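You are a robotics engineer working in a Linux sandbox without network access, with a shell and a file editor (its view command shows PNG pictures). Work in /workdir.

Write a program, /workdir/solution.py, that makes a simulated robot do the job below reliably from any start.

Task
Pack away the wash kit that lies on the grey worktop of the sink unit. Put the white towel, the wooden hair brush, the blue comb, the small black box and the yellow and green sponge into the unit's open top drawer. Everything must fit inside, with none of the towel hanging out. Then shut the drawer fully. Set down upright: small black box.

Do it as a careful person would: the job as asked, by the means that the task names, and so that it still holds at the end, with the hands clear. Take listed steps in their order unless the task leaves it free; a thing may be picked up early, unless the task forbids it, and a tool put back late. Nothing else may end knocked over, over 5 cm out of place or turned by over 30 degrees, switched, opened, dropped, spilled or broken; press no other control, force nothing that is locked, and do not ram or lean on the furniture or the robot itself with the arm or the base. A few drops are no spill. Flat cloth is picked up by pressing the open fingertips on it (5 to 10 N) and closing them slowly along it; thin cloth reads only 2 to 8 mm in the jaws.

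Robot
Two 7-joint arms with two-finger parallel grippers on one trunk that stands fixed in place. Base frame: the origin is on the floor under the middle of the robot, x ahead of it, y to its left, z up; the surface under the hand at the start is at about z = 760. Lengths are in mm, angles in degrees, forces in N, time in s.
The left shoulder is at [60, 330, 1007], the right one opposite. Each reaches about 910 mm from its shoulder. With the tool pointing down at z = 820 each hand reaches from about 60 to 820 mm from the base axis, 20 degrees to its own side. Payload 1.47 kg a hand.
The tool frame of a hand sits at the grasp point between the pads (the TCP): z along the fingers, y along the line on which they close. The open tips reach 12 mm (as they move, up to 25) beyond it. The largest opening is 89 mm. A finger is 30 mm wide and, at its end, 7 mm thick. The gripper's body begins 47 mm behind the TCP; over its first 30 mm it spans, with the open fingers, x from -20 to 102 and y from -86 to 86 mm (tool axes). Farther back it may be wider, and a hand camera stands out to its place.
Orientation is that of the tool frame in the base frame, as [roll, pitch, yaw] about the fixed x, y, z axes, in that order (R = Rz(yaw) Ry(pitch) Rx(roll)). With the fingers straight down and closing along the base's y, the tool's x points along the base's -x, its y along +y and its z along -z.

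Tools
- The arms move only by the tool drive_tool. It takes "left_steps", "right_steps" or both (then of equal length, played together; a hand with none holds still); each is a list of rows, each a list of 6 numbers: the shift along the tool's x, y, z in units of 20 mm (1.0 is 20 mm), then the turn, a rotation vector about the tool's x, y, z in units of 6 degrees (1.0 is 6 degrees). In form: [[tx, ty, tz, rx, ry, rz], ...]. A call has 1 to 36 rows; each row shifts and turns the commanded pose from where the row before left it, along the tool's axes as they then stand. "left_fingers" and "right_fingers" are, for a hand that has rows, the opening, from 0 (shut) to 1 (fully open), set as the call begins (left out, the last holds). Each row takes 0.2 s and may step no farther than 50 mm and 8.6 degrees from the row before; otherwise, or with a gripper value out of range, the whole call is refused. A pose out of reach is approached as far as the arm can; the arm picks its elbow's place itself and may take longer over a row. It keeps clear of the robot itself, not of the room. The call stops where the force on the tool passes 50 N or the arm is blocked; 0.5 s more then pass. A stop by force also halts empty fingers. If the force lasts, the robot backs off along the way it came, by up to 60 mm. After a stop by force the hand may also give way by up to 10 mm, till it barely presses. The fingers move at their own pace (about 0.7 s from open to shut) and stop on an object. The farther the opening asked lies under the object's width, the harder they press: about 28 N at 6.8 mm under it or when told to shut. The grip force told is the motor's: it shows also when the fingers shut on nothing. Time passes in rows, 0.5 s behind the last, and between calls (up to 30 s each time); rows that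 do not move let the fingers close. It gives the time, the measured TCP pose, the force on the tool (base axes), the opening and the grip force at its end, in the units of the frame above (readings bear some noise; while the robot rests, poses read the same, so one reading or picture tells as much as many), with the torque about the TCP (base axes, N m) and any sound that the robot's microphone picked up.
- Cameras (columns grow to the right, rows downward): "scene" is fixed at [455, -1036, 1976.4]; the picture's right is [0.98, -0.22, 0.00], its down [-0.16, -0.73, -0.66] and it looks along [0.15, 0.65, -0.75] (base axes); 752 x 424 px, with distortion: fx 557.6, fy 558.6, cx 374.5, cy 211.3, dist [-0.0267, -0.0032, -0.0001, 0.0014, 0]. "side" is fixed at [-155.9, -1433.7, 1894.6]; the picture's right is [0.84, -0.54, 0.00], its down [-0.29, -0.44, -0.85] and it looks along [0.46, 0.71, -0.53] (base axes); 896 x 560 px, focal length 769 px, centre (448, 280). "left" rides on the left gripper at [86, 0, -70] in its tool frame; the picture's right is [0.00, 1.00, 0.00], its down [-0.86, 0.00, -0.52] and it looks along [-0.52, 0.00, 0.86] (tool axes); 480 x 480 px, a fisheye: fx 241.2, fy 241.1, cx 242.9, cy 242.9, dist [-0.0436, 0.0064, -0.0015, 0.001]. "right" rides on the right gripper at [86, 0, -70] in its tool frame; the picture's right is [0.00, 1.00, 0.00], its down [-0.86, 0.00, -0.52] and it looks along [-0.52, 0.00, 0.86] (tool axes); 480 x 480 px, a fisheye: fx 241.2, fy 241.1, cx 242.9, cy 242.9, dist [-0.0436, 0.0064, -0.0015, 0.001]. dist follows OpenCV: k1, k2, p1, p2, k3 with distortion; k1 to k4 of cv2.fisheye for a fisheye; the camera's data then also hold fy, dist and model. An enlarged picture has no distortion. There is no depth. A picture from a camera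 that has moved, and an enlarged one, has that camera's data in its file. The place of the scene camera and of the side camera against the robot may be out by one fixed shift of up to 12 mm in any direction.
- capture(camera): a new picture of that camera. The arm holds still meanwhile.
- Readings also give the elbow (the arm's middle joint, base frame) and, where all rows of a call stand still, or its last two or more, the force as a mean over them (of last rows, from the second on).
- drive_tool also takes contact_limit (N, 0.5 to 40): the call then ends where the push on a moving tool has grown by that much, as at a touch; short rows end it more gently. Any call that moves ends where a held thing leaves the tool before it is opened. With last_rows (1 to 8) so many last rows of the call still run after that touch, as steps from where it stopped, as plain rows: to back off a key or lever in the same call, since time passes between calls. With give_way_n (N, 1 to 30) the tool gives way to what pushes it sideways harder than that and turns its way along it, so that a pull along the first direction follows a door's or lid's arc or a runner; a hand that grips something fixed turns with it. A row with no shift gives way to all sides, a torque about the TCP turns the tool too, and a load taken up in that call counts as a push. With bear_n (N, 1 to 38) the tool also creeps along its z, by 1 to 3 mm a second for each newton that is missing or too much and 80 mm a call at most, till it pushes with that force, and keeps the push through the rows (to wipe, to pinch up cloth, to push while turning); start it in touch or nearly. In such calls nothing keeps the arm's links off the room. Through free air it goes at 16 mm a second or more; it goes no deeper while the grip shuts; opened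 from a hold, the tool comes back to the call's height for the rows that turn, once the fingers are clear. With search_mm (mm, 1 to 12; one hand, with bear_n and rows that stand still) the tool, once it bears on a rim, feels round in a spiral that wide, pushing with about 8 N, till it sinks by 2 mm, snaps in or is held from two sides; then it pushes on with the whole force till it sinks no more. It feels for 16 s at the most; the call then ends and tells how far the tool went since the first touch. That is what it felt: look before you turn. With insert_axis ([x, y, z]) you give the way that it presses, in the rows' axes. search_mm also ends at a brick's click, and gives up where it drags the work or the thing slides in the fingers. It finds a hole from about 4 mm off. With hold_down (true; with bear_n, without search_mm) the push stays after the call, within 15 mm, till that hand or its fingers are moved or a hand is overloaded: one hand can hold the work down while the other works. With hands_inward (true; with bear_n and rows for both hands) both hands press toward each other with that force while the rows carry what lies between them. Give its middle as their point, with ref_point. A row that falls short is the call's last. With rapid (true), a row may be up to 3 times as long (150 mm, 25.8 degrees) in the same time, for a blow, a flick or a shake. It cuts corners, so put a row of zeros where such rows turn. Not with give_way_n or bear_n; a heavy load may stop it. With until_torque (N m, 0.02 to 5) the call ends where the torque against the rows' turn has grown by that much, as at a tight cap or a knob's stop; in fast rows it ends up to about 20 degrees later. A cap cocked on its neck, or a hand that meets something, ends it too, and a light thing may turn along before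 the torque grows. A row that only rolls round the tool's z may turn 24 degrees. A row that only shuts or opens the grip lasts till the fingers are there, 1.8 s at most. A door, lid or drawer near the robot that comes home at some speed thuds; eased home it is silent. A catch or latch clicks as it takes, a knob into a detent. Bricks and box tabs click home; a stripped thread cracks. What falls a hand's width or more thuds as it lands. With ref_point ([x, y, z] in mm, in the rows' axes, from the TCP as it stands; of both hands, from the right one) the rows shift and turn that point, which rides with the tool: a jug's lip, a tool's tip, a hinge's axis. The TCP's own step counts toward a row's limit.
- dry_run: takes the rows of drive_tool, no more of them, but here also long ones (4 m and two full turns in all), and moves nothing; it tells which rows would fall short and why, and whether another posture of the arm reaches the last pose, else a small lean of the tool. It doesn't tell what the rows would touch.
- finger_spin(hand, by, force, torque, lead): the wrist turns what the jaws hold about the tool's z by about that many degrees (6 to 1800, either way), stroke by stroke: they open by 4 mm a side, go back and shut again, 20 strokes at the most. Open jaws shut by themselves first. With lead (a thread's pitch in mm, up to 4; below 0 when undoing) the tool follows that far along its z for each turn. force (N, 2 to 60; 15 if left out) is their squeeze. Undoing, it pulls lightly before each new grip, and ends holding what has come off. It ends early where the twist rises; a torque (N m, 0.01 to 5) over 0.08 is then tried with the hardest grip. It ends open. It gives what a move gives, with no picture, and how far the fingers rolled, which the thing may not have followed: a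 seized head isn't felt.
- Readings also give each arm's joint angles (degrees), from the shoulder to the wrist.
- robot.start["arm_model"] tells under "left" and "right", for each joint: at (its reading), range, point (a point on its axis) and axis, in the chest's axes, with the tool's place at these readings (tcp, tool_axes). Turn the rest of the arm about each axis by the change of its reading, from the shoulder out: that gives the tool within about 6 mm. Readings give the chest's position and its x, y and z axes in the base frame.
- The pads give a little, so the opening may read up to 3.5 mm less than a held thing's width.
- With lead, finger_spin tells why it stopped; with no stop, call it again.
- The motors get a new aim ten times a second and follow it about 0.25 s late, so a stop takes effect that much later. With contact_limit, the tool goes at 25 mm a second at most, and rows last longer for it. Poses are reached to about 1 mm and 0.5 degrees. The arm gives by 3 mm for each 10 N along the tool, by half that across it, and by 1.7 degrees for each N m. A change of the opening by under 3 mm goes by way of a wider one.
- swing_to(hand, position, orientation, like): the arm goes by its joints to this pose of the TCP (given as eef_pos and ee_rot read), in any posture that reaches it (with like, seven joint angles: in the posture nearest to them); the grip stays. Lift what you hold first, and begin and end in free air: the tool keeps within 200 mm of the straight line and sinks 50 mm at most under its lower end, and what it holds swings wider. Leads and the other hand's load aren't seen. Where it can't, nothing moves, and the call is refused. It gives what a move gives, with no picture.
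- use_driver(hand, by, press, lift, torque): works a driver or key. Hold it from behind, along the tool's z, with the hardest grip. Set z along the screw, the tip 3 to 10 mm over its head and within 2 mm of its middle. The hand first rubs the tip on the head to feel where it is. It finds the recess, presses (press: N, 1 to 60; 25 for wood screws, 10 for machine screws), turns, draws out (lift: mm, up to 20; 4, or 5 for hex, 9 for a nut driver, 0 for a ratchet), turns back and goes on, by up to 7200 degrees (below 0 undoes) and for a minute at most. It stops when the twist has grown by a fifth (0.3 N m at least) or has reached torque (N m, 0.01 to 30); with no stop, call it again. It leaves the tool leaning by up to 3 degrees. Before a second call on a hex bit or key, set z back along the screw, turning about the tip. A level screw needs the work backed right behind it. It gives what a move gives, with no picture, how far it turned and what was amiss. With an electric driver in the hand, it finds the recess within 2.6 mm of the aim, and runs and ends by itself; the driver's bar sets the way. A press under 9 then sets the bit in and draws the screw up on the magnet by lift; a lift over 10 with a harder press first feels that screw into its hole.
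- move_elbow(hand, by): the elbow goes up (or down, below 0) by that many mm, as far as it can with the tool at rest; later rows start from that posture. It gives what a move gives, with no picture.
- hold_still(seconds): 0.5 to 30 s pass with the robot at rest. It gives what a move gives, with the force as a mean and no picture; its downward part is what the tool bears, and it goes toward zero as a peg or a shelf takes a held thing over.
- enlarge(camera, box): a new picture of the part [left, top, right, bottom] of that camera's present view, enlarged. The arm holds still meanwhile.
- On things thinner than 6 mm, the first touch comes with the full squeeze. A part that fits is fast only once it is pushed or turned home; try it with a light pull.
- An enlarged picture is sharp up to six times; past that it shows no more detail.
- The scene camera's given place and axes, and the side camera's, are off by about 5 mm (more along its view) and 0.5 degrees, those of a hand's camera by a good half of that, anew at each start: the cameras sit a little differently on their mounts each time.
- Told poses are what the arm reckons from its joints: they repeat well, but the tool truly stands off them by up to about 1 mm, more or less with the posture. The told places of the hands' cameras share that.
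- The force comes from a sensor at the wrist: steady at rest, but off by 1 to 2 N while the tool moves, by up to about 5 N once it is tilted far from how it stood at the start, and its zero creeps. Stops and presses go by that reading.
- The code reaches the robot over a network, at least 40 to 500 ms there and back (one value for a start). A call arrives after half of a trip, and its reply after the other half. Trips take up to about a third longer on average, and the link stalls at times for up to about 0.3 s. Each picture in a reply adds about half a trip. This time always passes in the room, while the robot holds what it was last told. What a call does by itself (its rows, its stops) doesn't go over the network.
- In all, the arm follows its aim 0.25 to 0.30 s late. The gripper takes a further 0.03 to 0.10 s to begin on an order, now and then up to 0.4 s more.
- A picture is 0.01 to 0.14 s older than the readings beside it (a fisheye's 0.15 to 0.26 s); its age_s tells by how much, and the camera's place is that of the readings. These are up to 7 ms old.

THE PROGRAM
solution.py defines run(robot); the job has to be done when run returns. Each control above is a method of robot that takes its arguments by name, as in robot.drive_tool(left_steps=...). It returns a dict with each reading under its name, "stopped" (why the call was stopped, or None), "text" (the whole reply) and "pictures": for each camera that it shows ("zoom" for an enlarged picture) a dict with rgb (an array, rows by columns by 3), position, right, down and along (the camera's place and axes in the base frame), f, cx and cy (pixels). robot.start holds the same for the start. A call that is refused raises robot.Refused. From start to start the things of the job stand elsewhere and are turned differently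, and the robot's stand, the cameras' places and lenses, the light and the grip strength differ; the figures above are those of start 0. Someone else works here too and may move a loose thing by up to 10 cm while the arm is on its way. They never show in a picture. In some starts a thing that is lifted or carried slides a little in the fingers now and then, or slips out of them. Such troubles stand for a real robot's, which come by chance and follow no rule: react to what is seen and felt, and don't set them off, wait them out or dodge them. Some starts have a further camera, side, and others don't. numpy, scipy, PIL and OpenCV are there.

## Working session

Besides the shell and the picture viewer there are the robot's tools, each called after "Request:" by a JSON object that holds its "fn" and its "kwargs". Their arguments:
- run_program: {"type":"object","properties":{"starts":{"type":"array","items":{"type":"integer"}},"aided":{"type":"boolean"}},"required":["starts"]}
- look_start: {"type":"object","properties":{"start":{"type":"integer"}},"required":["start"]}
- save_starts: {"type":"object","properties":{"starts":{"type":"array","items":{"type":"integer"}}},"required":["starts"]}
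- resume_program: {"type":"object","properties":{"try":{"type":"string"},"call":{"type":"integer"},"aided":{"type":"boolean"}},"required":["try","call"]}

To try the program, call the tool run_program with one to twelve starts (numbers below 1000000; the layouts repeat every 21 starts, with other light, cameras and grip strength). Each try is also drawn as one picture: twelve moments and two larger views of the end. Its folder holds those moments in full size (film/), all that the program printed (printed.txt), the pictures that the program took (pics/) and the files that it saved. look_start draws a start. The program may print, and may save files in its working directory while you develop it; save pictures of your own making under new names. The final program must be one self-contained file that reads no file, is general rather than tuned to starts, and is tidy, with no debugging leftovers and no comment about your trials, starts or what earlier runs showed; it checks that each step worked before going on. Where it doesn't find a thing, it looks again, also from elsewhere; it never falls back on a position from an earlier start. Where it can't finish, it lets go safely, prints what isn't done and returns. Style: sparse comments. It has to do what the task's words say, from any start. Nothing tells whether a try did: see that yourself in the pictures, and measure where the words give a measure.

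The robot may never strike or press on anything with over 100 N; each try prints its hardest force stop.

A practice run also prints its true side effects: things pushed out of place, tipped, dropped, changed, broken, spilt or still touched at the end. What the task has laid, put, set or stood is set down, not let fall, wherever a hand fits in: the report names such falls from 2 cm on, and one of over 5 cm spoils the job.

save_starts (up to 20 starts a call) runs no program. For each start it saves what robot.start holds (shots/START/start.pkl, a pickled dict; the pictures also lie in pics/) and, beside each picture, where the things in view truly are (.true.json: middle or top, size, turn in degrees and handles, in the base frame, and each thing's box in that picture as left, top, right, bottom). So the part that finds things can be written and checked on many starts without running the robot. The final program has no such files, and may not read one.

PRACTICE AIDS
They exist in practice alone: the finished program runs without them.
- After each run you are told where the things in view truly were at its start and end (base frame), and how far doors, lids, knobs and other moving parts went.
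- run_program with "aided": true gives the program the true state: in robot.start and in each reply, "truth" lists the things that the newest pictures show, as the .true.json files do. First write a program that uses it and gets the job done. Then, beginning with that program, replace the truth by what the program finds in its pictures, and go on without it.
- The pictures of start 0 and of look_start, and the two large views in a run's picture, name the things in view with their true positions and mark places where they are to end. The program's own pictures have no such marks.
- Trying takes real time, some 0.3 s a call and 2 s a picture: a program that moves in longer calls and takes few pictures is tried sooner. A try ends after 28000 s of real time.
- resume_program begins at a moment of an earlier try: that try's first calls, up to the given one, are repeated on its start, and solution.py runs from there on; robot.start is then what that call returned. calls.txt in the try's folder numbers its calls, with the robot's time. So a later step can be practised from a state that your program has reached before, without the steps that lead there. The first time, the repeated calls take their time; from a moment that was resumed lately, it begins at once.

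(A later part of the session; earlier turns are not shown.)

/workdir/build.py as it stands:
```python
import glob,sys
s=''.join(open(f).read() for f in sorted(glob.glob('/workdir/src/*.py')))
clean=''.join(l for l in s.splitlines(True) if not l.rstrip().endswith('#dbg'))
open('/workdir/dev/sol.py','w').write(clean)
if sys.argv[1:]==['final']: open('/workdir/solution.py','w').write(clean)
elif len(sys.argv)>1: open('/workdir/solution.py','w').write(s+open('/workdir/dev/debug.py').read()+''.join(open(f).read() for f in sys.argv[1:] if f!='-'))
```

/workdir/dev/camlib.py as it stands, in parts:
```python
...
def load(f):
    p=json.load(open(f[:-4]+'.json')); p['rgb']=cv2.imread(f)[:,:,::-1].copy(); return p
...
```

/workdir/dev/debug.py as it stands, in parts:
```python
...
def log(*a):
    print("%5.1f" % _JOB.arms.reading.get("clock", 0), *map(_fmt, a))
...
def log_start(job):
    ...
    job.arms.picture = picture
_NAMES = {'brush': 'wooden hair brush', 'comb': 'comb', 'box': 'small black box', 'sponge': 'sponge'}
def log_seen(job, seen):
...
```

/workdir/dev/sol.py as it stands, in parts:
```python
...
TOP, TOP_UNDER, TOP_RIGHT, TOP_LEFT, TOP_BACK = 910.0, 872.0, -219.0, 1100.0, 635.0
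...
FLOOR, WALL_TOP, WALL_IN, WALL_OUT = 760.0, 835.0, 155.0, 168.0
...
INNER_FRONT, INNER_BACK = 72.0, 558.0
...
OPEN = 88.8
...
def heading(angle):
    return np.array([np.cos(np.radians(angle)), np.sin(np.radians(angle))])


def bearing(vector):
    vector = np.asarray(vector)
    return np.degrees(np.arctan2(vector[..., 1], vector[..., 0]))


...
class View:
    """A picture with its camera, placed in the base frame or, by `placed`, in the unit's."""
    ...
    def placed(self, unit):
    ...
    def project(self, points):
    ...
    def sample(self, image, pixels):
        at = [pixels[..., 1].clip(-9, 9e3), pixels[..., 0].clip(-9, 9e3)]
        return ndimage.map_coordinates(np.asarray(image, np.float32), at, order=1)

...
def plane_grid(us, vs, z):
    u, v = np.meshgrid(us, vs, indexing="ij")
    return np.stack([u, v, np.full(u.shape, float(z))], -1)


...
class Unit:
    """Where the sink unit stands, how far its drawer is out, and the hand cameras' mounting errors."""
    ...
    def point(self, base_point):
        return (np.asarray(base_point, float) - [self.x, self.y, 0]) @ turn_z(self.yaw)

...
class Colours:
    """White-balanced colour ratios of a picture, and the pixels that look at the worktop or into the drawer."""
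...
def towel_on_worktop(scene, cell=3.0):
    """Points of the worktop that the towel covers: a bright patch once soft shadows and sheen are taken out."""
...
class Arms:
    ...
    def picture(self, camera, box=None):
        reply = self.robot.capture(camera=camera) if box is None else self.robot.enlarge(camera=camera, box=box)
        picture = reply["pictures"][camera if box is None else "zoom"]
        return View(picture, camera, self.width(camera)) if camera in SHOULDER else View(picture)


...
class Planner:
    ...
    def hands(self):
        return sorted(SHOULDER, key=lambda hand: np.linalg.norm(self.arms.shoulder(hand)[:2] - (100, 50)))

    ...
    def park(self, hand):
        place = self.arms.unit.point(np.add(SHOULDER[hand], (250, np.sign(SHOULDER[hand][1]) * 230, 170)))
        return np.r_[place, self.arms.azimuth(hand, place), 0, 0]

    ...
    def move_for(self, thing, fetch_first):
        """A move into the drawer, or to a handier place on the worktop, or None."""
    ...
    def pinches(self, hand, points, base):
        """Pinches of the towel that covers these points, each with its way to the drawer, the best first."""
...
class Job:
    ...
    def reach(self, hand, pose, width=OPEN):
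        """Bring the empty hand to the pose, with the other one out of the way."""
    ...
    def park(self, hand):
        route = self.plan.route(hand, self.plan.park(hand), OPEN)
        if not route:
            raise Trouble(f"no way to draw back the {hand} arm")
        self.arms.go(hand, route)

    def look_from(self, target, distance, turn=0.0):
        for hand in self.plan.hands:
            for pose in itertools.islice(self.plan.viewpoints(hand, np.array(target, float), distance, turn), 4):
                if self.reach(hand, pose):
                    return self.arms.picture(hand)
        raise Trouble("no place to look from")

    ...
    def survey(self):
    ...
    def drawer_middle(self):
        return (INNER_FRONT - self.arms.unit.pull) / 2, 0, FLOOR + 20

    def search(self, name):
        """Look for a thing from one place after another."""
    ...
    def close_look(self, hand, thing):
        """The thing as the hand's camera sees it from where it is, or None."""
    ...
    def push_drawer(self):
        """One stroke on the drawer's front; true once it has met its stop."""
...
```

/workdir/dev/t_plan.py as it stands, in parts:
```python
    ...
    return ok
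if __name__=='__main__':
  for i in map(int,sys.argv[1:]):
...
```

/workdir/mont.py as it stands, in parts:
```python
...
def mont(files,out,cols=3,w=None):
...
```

View /workdir/runs/006_start2/film.png

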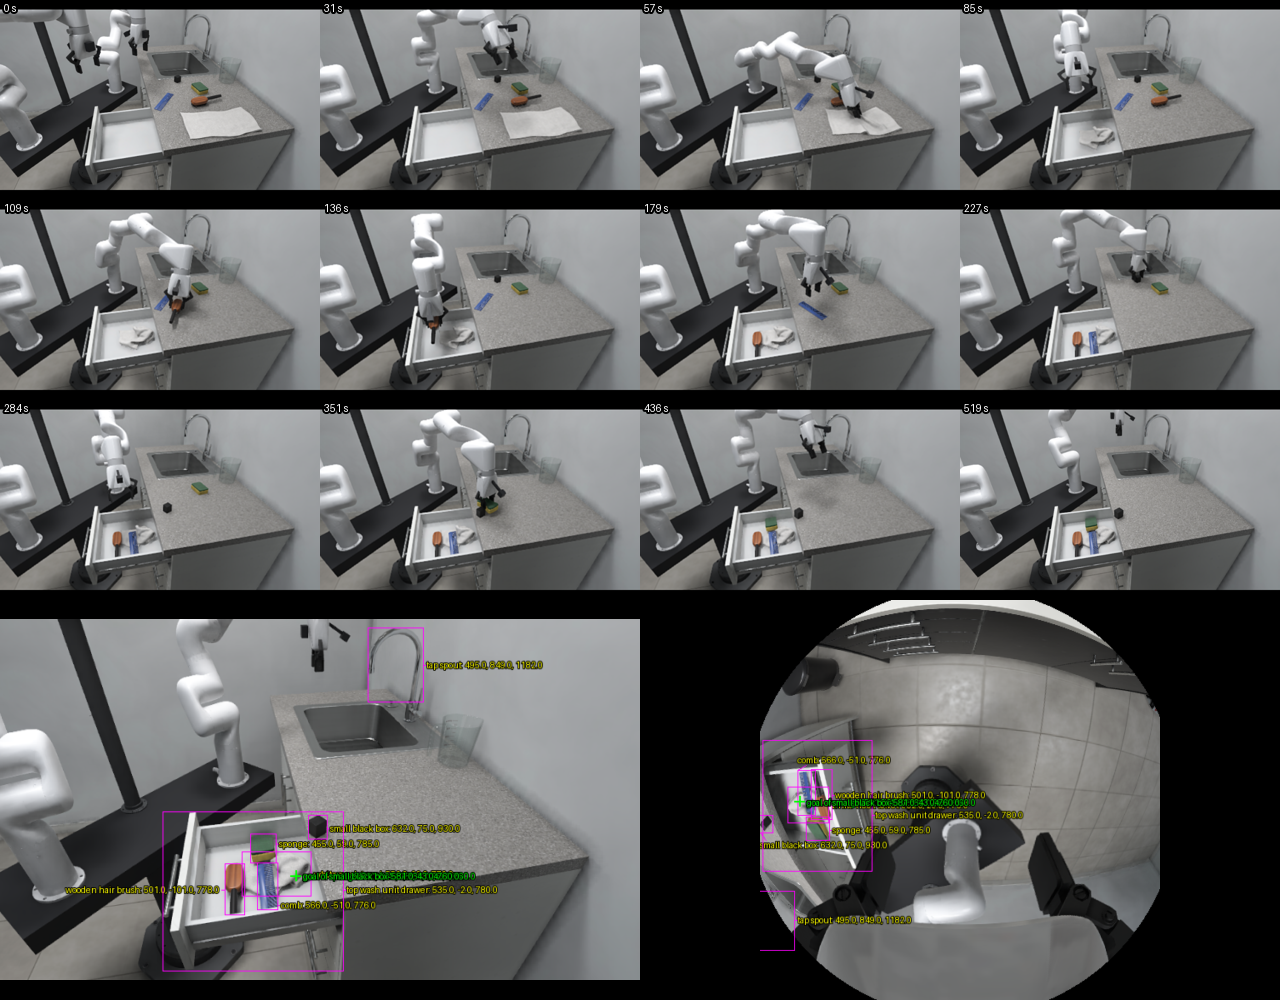

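```bash
cd /workdir && head -120 runs/006_start2/printed.txt | cut -c1-220
```

```text
  0.0 unit (604 67 45 350) 377 90
  0.0 park right 1
 11.6 reach left (-143 37 1066 -84 31 0.0) 1
 16.8 reach left (184 211 1186 -16 31 0.0) 1
 20.5 reach left (262 23 1175 -78 41 0.0) 1
 23.9 unit (605 69 45 351) 711 89 (4.3 24 -30 2.7 2.0 2.3)
 23.9 jug (548 263) 61 ((532 255) (388 -169))
 23.9 seen#3 comb(80 106 52) e3.0 d(-0 1 0) | sponge(322 181 98) e4.5 d(8 3 -2)
 23.9 seen#3 brush(254 39 193) e3.0 d(1 0 4) | sponge(314 177 100) e2.0 d(-0 -0 -1)
 23.9 seen#3 brush(254 41 187) e2.4 d(1 2 -3)
 23.9 reach left (214 -49 1035 -56 20 0.0) 1
 28.0 pinch (224 -64 938 -56 20 0.0) (224 -64 1235 -56 50 0.0)
 28.0 towel near 75 (11 0.2 1.4)
 28.0 reach left (142 -5.0 1195 -59 41 0.0) 1
 30.8 towel left 59
 30.8 reach left (277 -52 1032 -52 30 0.0) 1
 34.0 pinch (294 -73 939 -52 30 0.0) (294 -73 1171 -52 50 0.0)
 34.0 towel near 63 (1.2 0.3 1.0)
 42.7 lower -0.9 (0.1 -0.1 0.8) 62 stopped in row 9 (left hand): the force on the tool changed by as much
 57.9 pinched (297 -74 941 -53 31 0.3) 68 (1.3 -0.1 7.8)
 72.9 towel carried (-70 -0.1 812 0.2 35 -0.1) 68 (-0.3 0.4 -0.1) None
 77.0 reach left (189 -20 1195 -56 41 0.0) 1
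 80.3 towel left 0.0
 80.3 reach left (-144 37 1066 -84 31 0.0) 1
 83.8 heap 91 ((-272 -148) (43 144))
 83.8 reach left (242 40 1041 6.6 20 0.0) 1
 89.1 seen#10 brush(255 40 187) e2.0 d(2 1 -2) | box(213 317 112)! e1.8 d(-2 6 -5) | sponge(313 176 101) e1.3 d(-1 -1 0)
 89.1 reach left (243 39 1041 6.8 20 0.0) 1
 91.3 move brush (261 41 945 6.8 20 0.0) 75 (120 4.5 945 -120 20 0.0)
100.9 grip brush (-0.6 0.4 0.1 -0.0 -0.1 -0.2) 50 28 (0.1 0.1 1.7)
107.3 carried (119 4.1 975 -120 20 -0.3) 50 27 (0.4 0.4 -0.7) None
111.5 lower 0.1 (0.3 0.0 0.1) 50 stopped in row 8 (left hand): the force on the tool changed by as much
114.9 seen#12 brush(121 9.4 425) e1.9 d(-2 -1 3)
114.9 reach left (119 5.6 1042 -115 5.0 0.0) 1
117.6 seen#13 brush(121 9.6 65) e1.8 d(-2 -1 3) | comb(79 107 52) e1.9 d(-1 2 0)
117.6 reach left (119 5.8 1042 -115 5.0 0.0) 1
119.9 move brush (117 1.4 942 -115 5.0 0.0) 75 (-191 -13 792 -90 5.0 0.0)
129.9 grip brush (-0.3 0.6 -0.2 -0.0 0.2 0.0) 49 28 (0.5 0.5 0.1)
136.1 carried (-191 -12 910 -90 5.0 0.1) 49 28 (0.9 0.4 -1.1) None
143.8 lower 0.5 (0.6 0.0 -0.8) 49 stopped in row 8 (left hand): the force on the tool changed by as much
147.2 seen#15 brush(-194 -7.3 90) e2.4 d(-2 -6 2)
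147.2 reach left (79 107 1034 -128 0.0 0.0) 1
151.0 seen#16 comb(79 106 52) e1.3 d(-1 0 -0)
151.0 reach left (79 106 1034 -128 0.0 0.0) 1
153.2 move comb (79 106 934 -128 0.0 0.0) 66 (100 20 934 -60 0.0 0.0)
162.3 lower -1.9 (0.4 0.4 0.4) 66 stopped in row 7 (left hand): the force on the tool changed by as much
165.4 grip comb (0.9 -0.7 -0.3 0.1 0.2 -0.1) 40 28 (0.4 0.1 0.0)
170.2 carried (100 20 964 -60 -0.1 0.0) 40 28 (0.9 0.5 -0.3) None
174.6 lower -0.3 (0.4 0.3 0.2) 40 stopped in row 9 (left hand): the force on the tool changed by as much
178.0 seen#18 brush(-194 -3.4 93) e3.1 d(-2 -2 5) | comb(99 20 120) e1.3 d(-1 -0 -1) | box(215 315 115) e3.4 d(-0 5 -3) | sponge(311 175 102) e4.7 d(-3 -3 2)
178.0 reach left (99 20 1034 -60 0.0 0.0) 1
180.4 seen#19 brush(-195 -3.7 92) e3.2 d(-2 -2 3) | comb(99 20 -60) e1.2 d(-1 -1 -0) | box(216 317 109) e4.0 d(0 7 -8) | sponge(311 173 103) e4.2 d(-3 -4 2)
180.4 reach left (99 20 1034 -60 0.0 0.0) 1
182.8 move comb (99 20 934 -60 0.0 0.0) 66 (-113 -52 784 -90 0.0 0.0)
191.7 lower -2.1 (0.6 0.5 -0.1) 66 stopped in row 6 (left hand): the force on the tool changed by as much
195.1 grip comb (-0.6 0.6 -0.4 0.1 -0.0 0.0) 40 28 (0.8 0.1 -0.6)
200.7 carried (-112 -53 902 -90 0.1 -0.1) 40 28 (0.8 0.1 -0.6) None
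208.1 lower 9.7 (0.4 0.0 1.9) 40 stopped in row 6 (left hand): the force on the tool changed by as much
211.6 seen#21 brush(-201 -0.7 95) e3.6 d(-8 1 7) | comb(-113 -56 90) e2.6 d(-1 2 -0)
211.6 reach left (192 368 1021 -68 50 0.0) 2
217.3 seen#22 brush(-188 2.2 91) e4.1 d(4 4 3) | box(214 312 27) e1.1 d(-1 1 -1) | sponge(312 179 99) e1.6 d(-2 2 -2)
217.3 seen#23 box(213 312 26) e1.2 d(-2 2 -1)
217.3 reach left (213 312 1041 -64 0.0 0.0) 1
221.3 move box (213 312 941 -64 0.0 0.0) 60 (75 20 941 -60 0.0 0.0)
231.4 grip box (1.5 -1.0 -1.2 -0.3 -0.1 0.1) 34 28 (1.1 0.4 -0.3)
237.2 carried (75 20 969 -60 0.3 0.1) 34 28 (0.7 0.3 -0.5) None
241.5 lower -1.3 (0.8 0.3 0.2) 34 stopped in row 9 (left hand): the force on the tool changed by as much
244.9 seen#25 brush(-194 -3.4 92) e3.5 d(-2 -2 4) | comb(-116 -55 98) e3.7 d(-4 2 8)
244.9 seen#26 
244.9 reach left (156 149 1166 -50 31 0.0) 1
248.3 seen#27 sponge(313 178 100) e1.6 d(-2 0 -0)
248.3 reach left (-144 37 1006 -84 31 0.0) 1
251.9 seen#28 brush(-187 -2.3 90) e3.8 d(5 -1 2) | comb(-111 -56 89) e1.9 d(1 1 -1) | box(74 20 31) e1.4 d(-1 1 1)
251.9 reach left (74 20 1041 -59 0.0 0.0) 1
255.4 seen#29 brush(-193 -4.1 452) e3.4 d(-0 -2 4) | comb(-117 -55 -82) e3.6 d(-5 2 8)
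255.4 seen#30 
255.4 reach left (156 149 1166 -50 31 0.0) 1
258.9 seen#31 sponge(313 177 101) e1.5 d(-1 0 0)
258.9 reach left (-144 37 1006 -84 31 0.0) 1
262.4 seen#32 brush(-187 -2.3 90) e4.0 d(5 -1 1) | comb(-111 -57 89) e2.0 d(1 1 -1) | box(74 20 30) e1.3 d(-1 0 0)
262.4 reach left (74 20 1041 -60 0.0 0.0) 1
266.1 seen#33 brush(-194 -3.5 93) e3.2 d(-2 -2 5) | comb(-117 -55 98) e3.3 d(-4 3 7)
266.1 seen#34 
266.1 reach left (156 149 1166 -50 31 0.0) 1
269.5 seen#35 sponge(313 177 101) e1.6 d(-1 0 -0)
269.5 reach left (-144 37 1006 -84 31 0.0) 1
273.1 seen#36 brush(-188 -2.5 90) e3.6 d(4 -1 2) | comb(-111 -57 89) e1.9 d(1 1 -1) | box(75 20 30) e1.4 d(-1 0 -0)
273.1 reach left (75 20 1041 -60 0.0 0.0) 1
276.4 seen#37 brush(-195 -3.8 92) e3.3 d(-2 -2 4) | comb(-116 -55 97) e3.4 d(-3 3 7) | sponge(310 173 102) e4.4 d(-4 -4 2)
276.4 seen#38 
276.4 reach left (156 149 1166 -50 31 0.0) 1
280.0 seen#39 sponge(313 177 100) e1.5 d(-1 0 -0)
280.0 reach left (-144 37 1006 -84 31 0.0) 1
283.7 seen#40 brush(-188 -2.4 90) e3.6 d(5 -1 2) | comb(-112 -57 269) e2.1 d(1 1 -1) | box(74 20 30) e1.5 d(-1 1 -0)
283.7 reach left (74 20 1041 -60 0.0 0.0) 1
287.1 seen#41 brush(-195 -3.8 92) e3.2 d(-3 -2 4) | comb(-119 -56 -82) e3.5 d(-7 2 8)
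287.1 seen#42 
287.1 reach left (156 149 1166 -50 31 0.0) 1
290.5 seen#43 sponge(312 178 101) e1.6 d(-2 1 0)
290.5 reach left (-144 37 1006 -84 31 0.0) 1
294.1 seen#44 brush(-187 -2.4 90) e3.9 d(5 -1 2) | comb(-113 -59 90) e2.5 d(-0 -2 0) | box(74 20 30) e1.5 d(-1 0 0)
294.1 reach left (74 20 1041 -60 0.0 0.0) 1
297.5 seen#45 brush(-194 -4.2 92) e3.3 d(-2 -3 4) | comb(-117 -55 98) e3.6 d(-5 2 8)
297.5 seen#46 
297.5 reach left (156 149 1166 -50 31 0.0) 1
300.9 seen#47 sponge(313 178 -79) e1.5 d(-1 1 0)
300.9 reach left (-144 37 1006 -84 31 0.0) 1
304.7 seen#48 brush(-188 -2.7 450) e3.6 d(4 -1 1) | comb(-112 -57 90) e2.0 d(1 1 -1) | box(75 20 29) e1.5 d(-1 0 -1)
304.7 reach left (75 20 1041 -61 0.0 0.0) 1
308.0 seen#49 brush(-194 -4.0 92) e3.2 d(-1 -2 4) | comb(-117 -55 98) e3.3 d(-5 2 7) | sponge(311 175 101) e4.7 d(-3 -2 1)
308.0 seen#50 
308.0 reach left (156 149 1166 -50 31 0.0) 1
311.4 seen#51 sponge(313 178 101) e1.4 d(-1 0 -0)
311.4 reach left (-144 37 1006 -84 31 0.0) 1
315.0 seen#52 brush(-187 -2.4 89) e4.0 d(5 -1 1) | comb(-113 -59 91) e3.5 d(-1 -2 1) | box(75 20 30) e1.6 d(-1 0 -1)
315.0 reach left (75 20 1041 -60 0.0 0.0) 1
318.4 seen#53 brush(-194 -3.8 93) e3.5 d(-2 -2 4) | comb(-117 -55 98) e3.5 d(-4 3 8)
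318.4 seen#54 
318.4 reach left (156 149 1166 -50 31 0.0) 1
321.9 seen#55 sponge(313 178 100) e1.6 d(-1 1 -0)
```

```bash
cd /workdir && ls runs/006_start2/pics/*.png | head -40 | xargs -n1 basename | tr '\n' ' '; cat > dev/runlib.py <<'EOF'
from sol import *
import pickle,glob,sys,re
from camlib import load
sys.path.append('/workdir'); from mont import mont
NAMES={'brush':'wooden hair brush','comb':'comb','box':'small black box','sponge':'sponge'}
class Run:
    def __init__(s,n):
        s.dir=glob.glob(f'/workdir/runs/{int(n):03d}_*')[0]
        s.meta=pickle.load(open(s.dir+'/pics.pkl','rb'))
        s.files=[f for f in sorted(glob.glob(s.dir+'/pics/*.png')) if not f.split('/')[-1].startswith('000')]
    def __len__(s): return min(len(s.meta),len(s.files))
    def unit(s,k):
        return Unit(*s.meta[max(k-1,min(3,len(s.meta)-1))]['unit'])
    def view(s,k):
        m=s.meta[k-1]; return View(load(s.files[k-1]),m['camera'] if m['width'] else None,m['width'] or OPEN)
    def scene(s,k):
        u=s.unit(k); return Colours(s.view(k).placed(u),u)
    def true(s,k,n):
        T={t['name']:t for t in s.meta[k-1]['truth'] or []}; t=T.get(NAMES[n]); unit=s.unit(k)
        if not t: return None
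        c=unit.point(t['centre'])
        if n=='sponge':
            q=np.array(t['corners'])[:,:2]; y=bearing(max((q[1]-q[0],q[2]-q[1]),key=np.linalg.norm))
        else: y=t['yaw']+(90 if n=='box' else 0)
        y-=unit.yaw
        return c[:2]+(45.5*heading(y) if n=='brush' else 0),y,c[2]
def bgr(v): return np.uint8(v.rgb[...,::-1]).copy()
if __name__=='__main__':
    R=Run(sys.argv[1]); ks=[int(k) for k in sys.argv[3:]]; ims=[]
    for k in ks:
        im=cv2.resize(bgr(R.view(k)),(480,480),interpolation=cv2.INTER_AREA); cv2.putText(im,str(k),(3,16),0,.6,(0,0,255),2); ims.append(im)
    mont(ims,'/workdir/pics/m.png',int(sys.argv[2]))
EOF
cd dev; python3 runlib.py 6 3 3 4 9 10 23 25 26 16 21; python3 -c "
from runlib import *
R=Run(6); print(len(R.meta),len(R.files),R.view(9).size,R.view(23).size)"
```

```text
000_left.png 000_right.png 000_scene.png 000_side.png 007_left.png 010_left.png 014_left.png 017_left.png 021_left.png 024_left.png 049_left.png 052_left.png 053_zoom.png 057_left.png 065_left.png 076_left.png 079_left.png 087_left.png 097_left.png 100_left.png 110_left.png 119_left.png 123_left.png 132_left.png 142_left.png 145_left.png 146_zoom.png 153_left.png 162_left.png 163_zoom.png 166_left.png 169_left.png 173_left.png 174_zoom.png 177_left.png 180_left.png 183_left.png 184_zoom.png 188_left.png 191_left.png 102 102 (480, 480) (480, 480)
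```

View /workdir/pics/m.png

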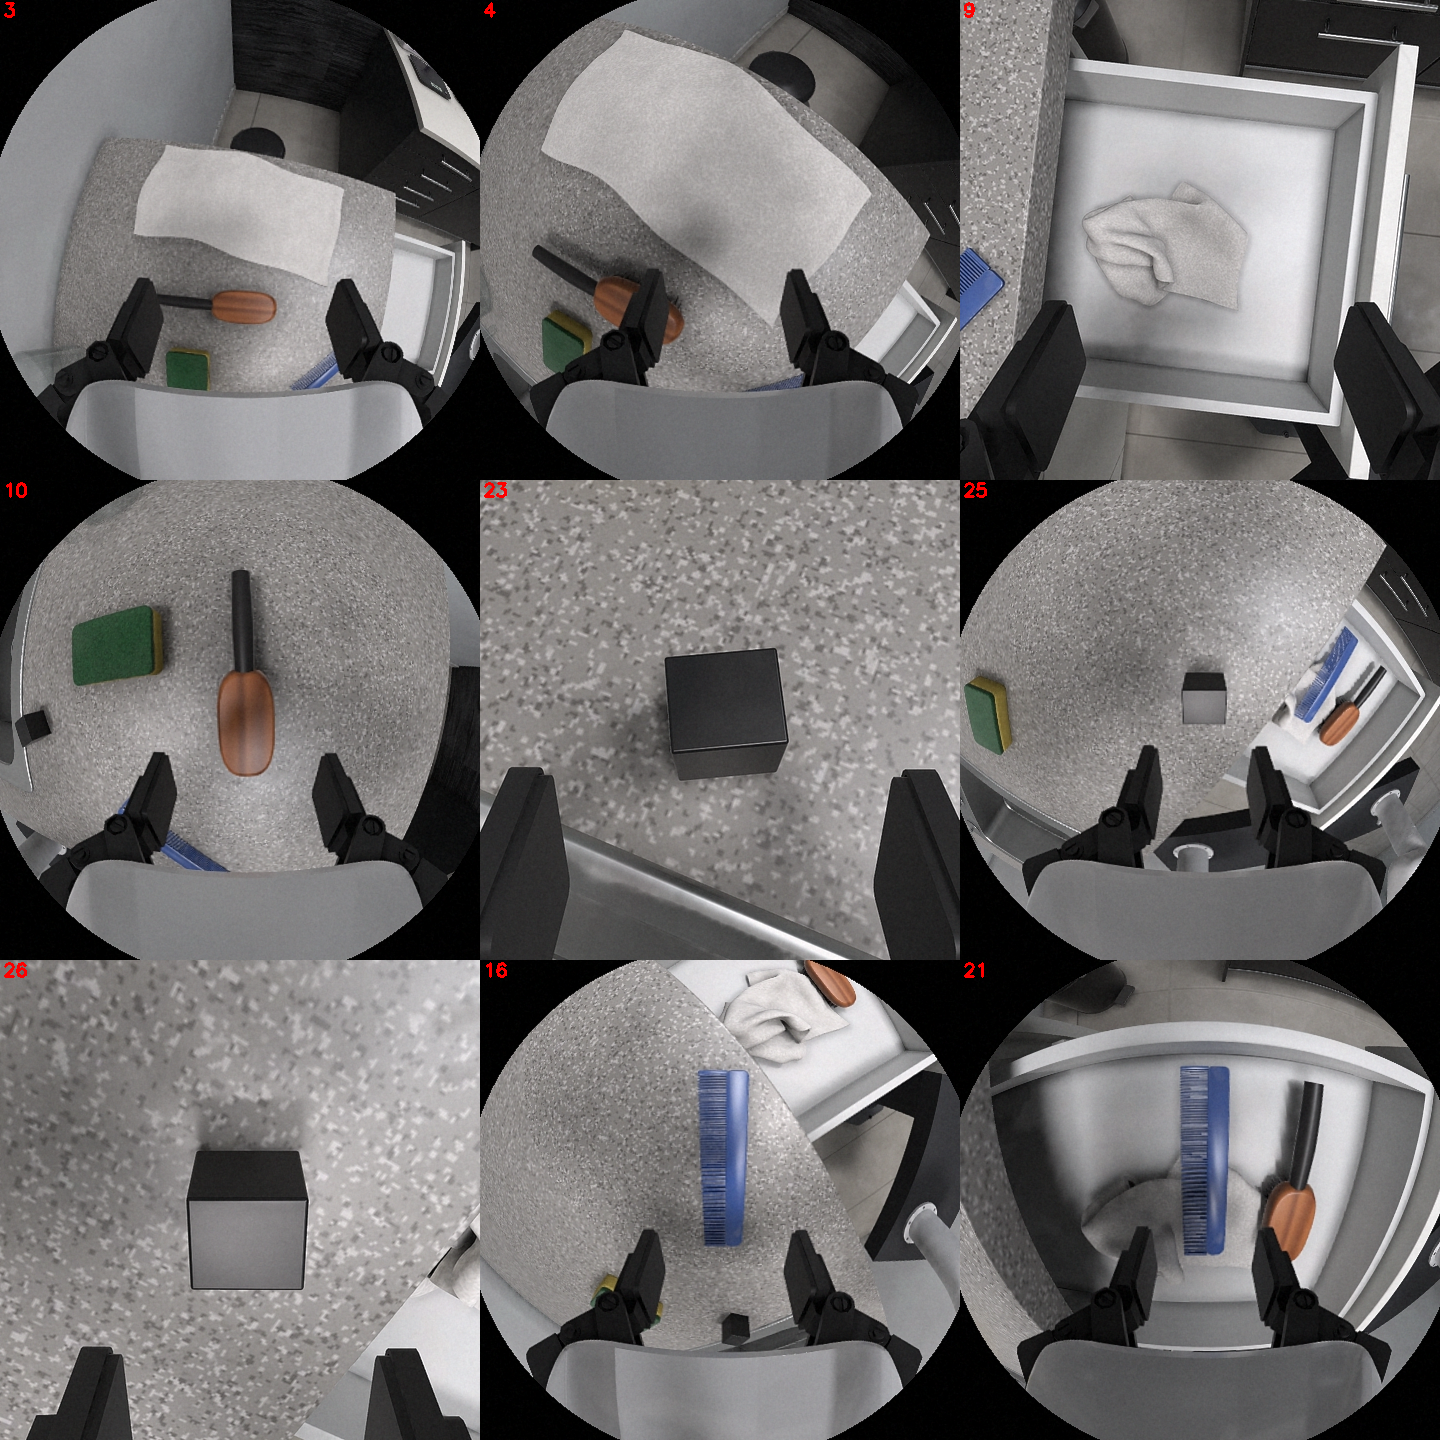

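```bash
cd /workdir/dev; cat > v1.py <<'EOF'
from runlib import *
R=Run(6); ims=[]
def over(sc,pts,z):
    im=bgr(sc.view)
    if len(pts):
        for x,y in np.int32(sc.view.project(np.c_[pts,np.full(len(pts),z)]))[::3]:
            if 0<=x<480 and 0<=y<480: im[y,x]=(0,0,255)
    return im
for k in (2,3,4,5,6):
    sc=R.scene(k); p=towel_on_worktop(sc); print(k,len(p)*9e-3); ims.append(over(sc,p,TOP+3))
sc=R.scene(9); view=sc.view; unit=sc.unit; cell=1.5
grid = plane_grid(np.arange(INNER_FRONT - unit.pull -10, 60, cell), np.arange(-WALL_IN -10, WALL_IN +10, cell), FLOOR + 2)
px=view.project(grid)
def show(a,lo,hi): return cv2.cvtColor(cv2.resize(np.uint8(np.clip((a-lo)/(hi-lo),0,1)*255),(480,480)),cv2.COLOR_GRAY2BGR)
L=view.log
ims.append(show(view.sample(L,px),4.4,5.5))
hp=ndimage.gaussian_filter(L,0.6)-ndimage.gaussian_filter(L,1.5)
e=ndimage.median_filter(np.abs(hp),9); print(np.percentile(e,[10,30,50,70]))
ims.append(show(view.sample(e,px),0,0.01))
ims.append(show(view.sample(ndimage.gaussian_filter(sc.red-sc.blue,2),px),-0.06,0.06))
ims.append(show(view.sample(ndimage.gaussian_laplace(L,1.5),px),-0.01,0.01))
mont(ims,'../pics/m.png',3)
EOF
python3 v1.py
```

```text
2 58.553999999999995
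3 87.11999999999999
4 74.556
5 59.44499999999999
6 62.513999999999996
[0.00315809 0.00571728 0.01148272 0.01935878]
```

View /workdir/pics/m.png

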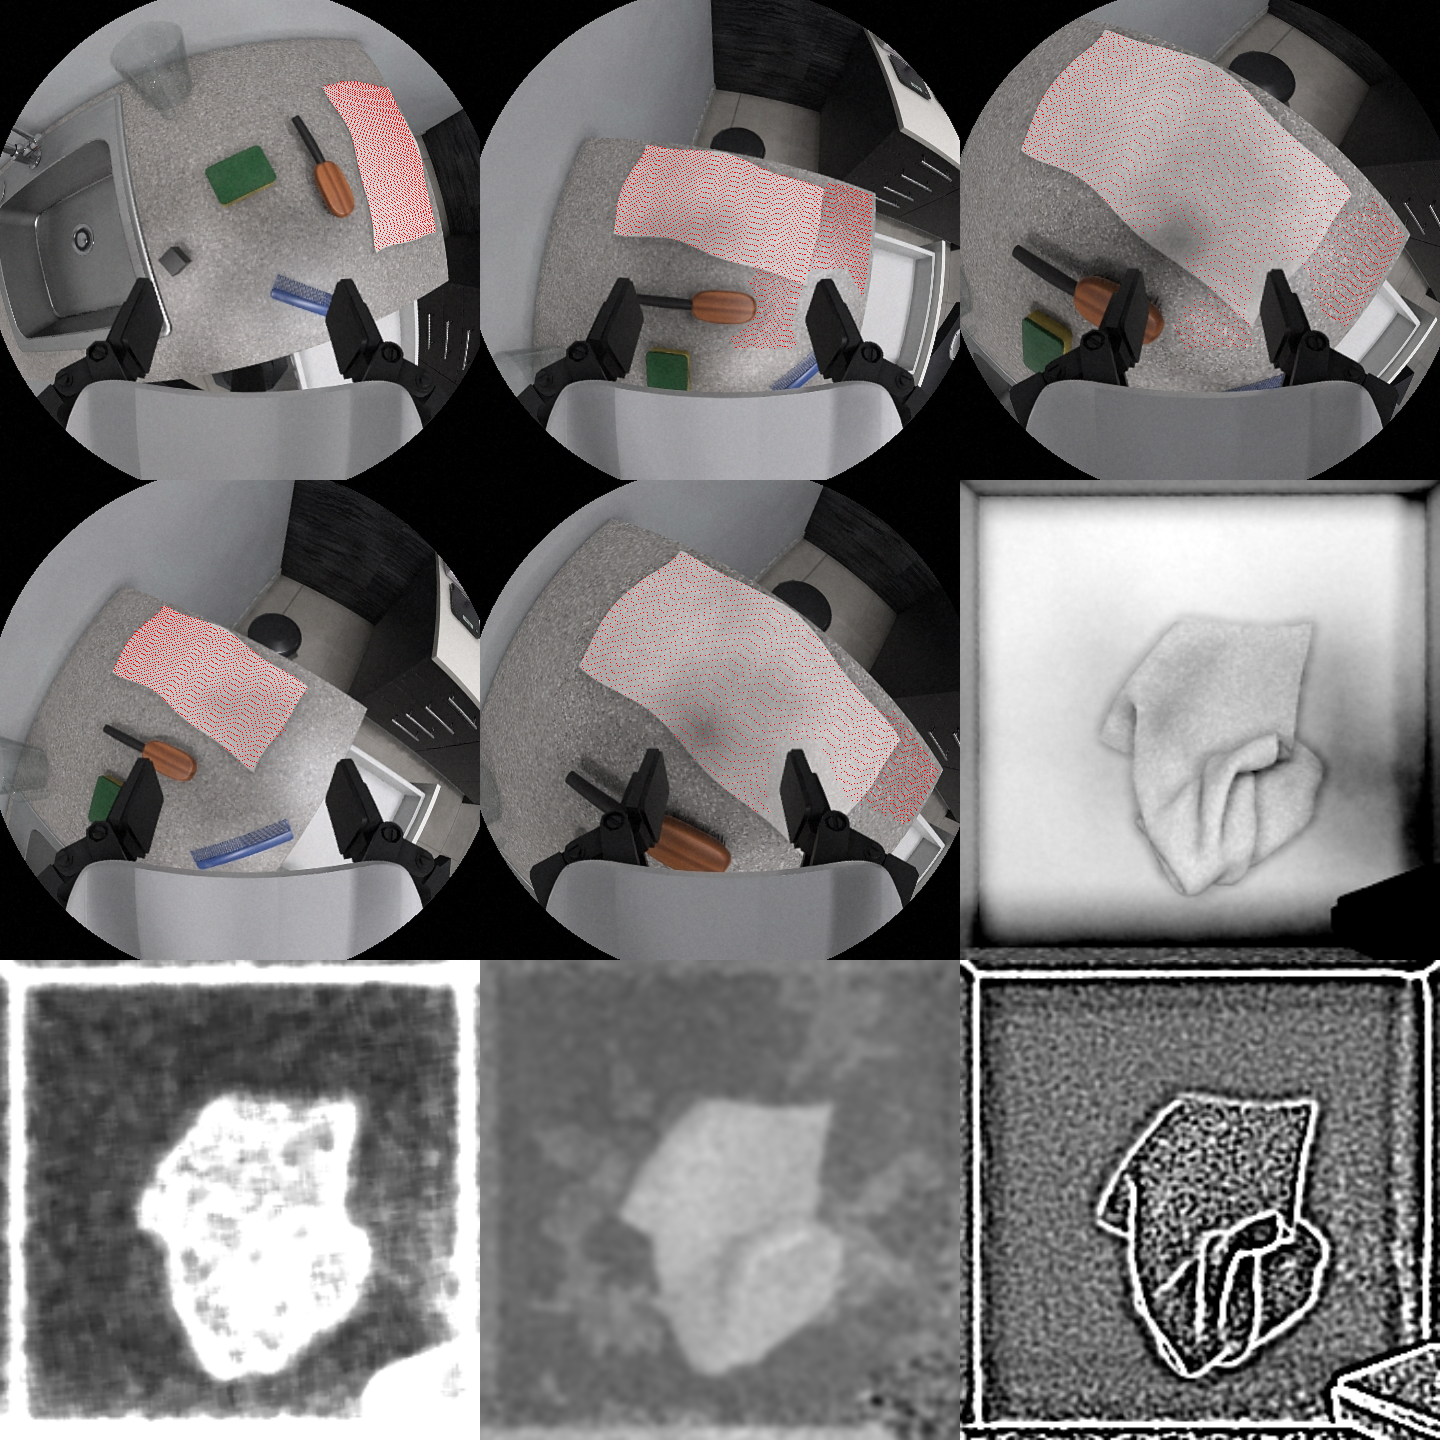

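```bash
cd /workdir && cat > dev/x_survey.py <<'EOF'


def run(robot):
    import time
    job = Job(robot); log_start(job); t0 = time.time()
    try:
        job.survey()
        hand = job.plan.hands[0]
        pts = plane_grid(np.arange(129, 462, 3.), np.arange(-200, -25, 3.), 0).reshape(-1, 3)[:, :2]
        m = next(job.plan.pinches(hand, pts, TOP))
        job.reach(hand, m.hover, m.opening); job.arms.picture(hand)
        for name in ("box", "sponge"):
            thing = job.plan.things.get(name) or job.search(name)
            m = thing and job.plan.move_for(thing, True)
            if m and job.reach(m.hand, m.hover, m.opening): job.close_look(m.hand, thing)
        job.look_from(job.drawer_middle(), 390); job.arms.picture(job.hand, [110, 110, 370, 370])
        log("real", time.time() - t0)
        print(any(job.push_drawer() for _ in range(4)))
        job.park(job.hand)
    except Trouble as e: print("TROUBLE", e)
    log("real", time.time() - t0)
EOF
python3 build.py dev/x_survey.py
```

```text
(no output)
```

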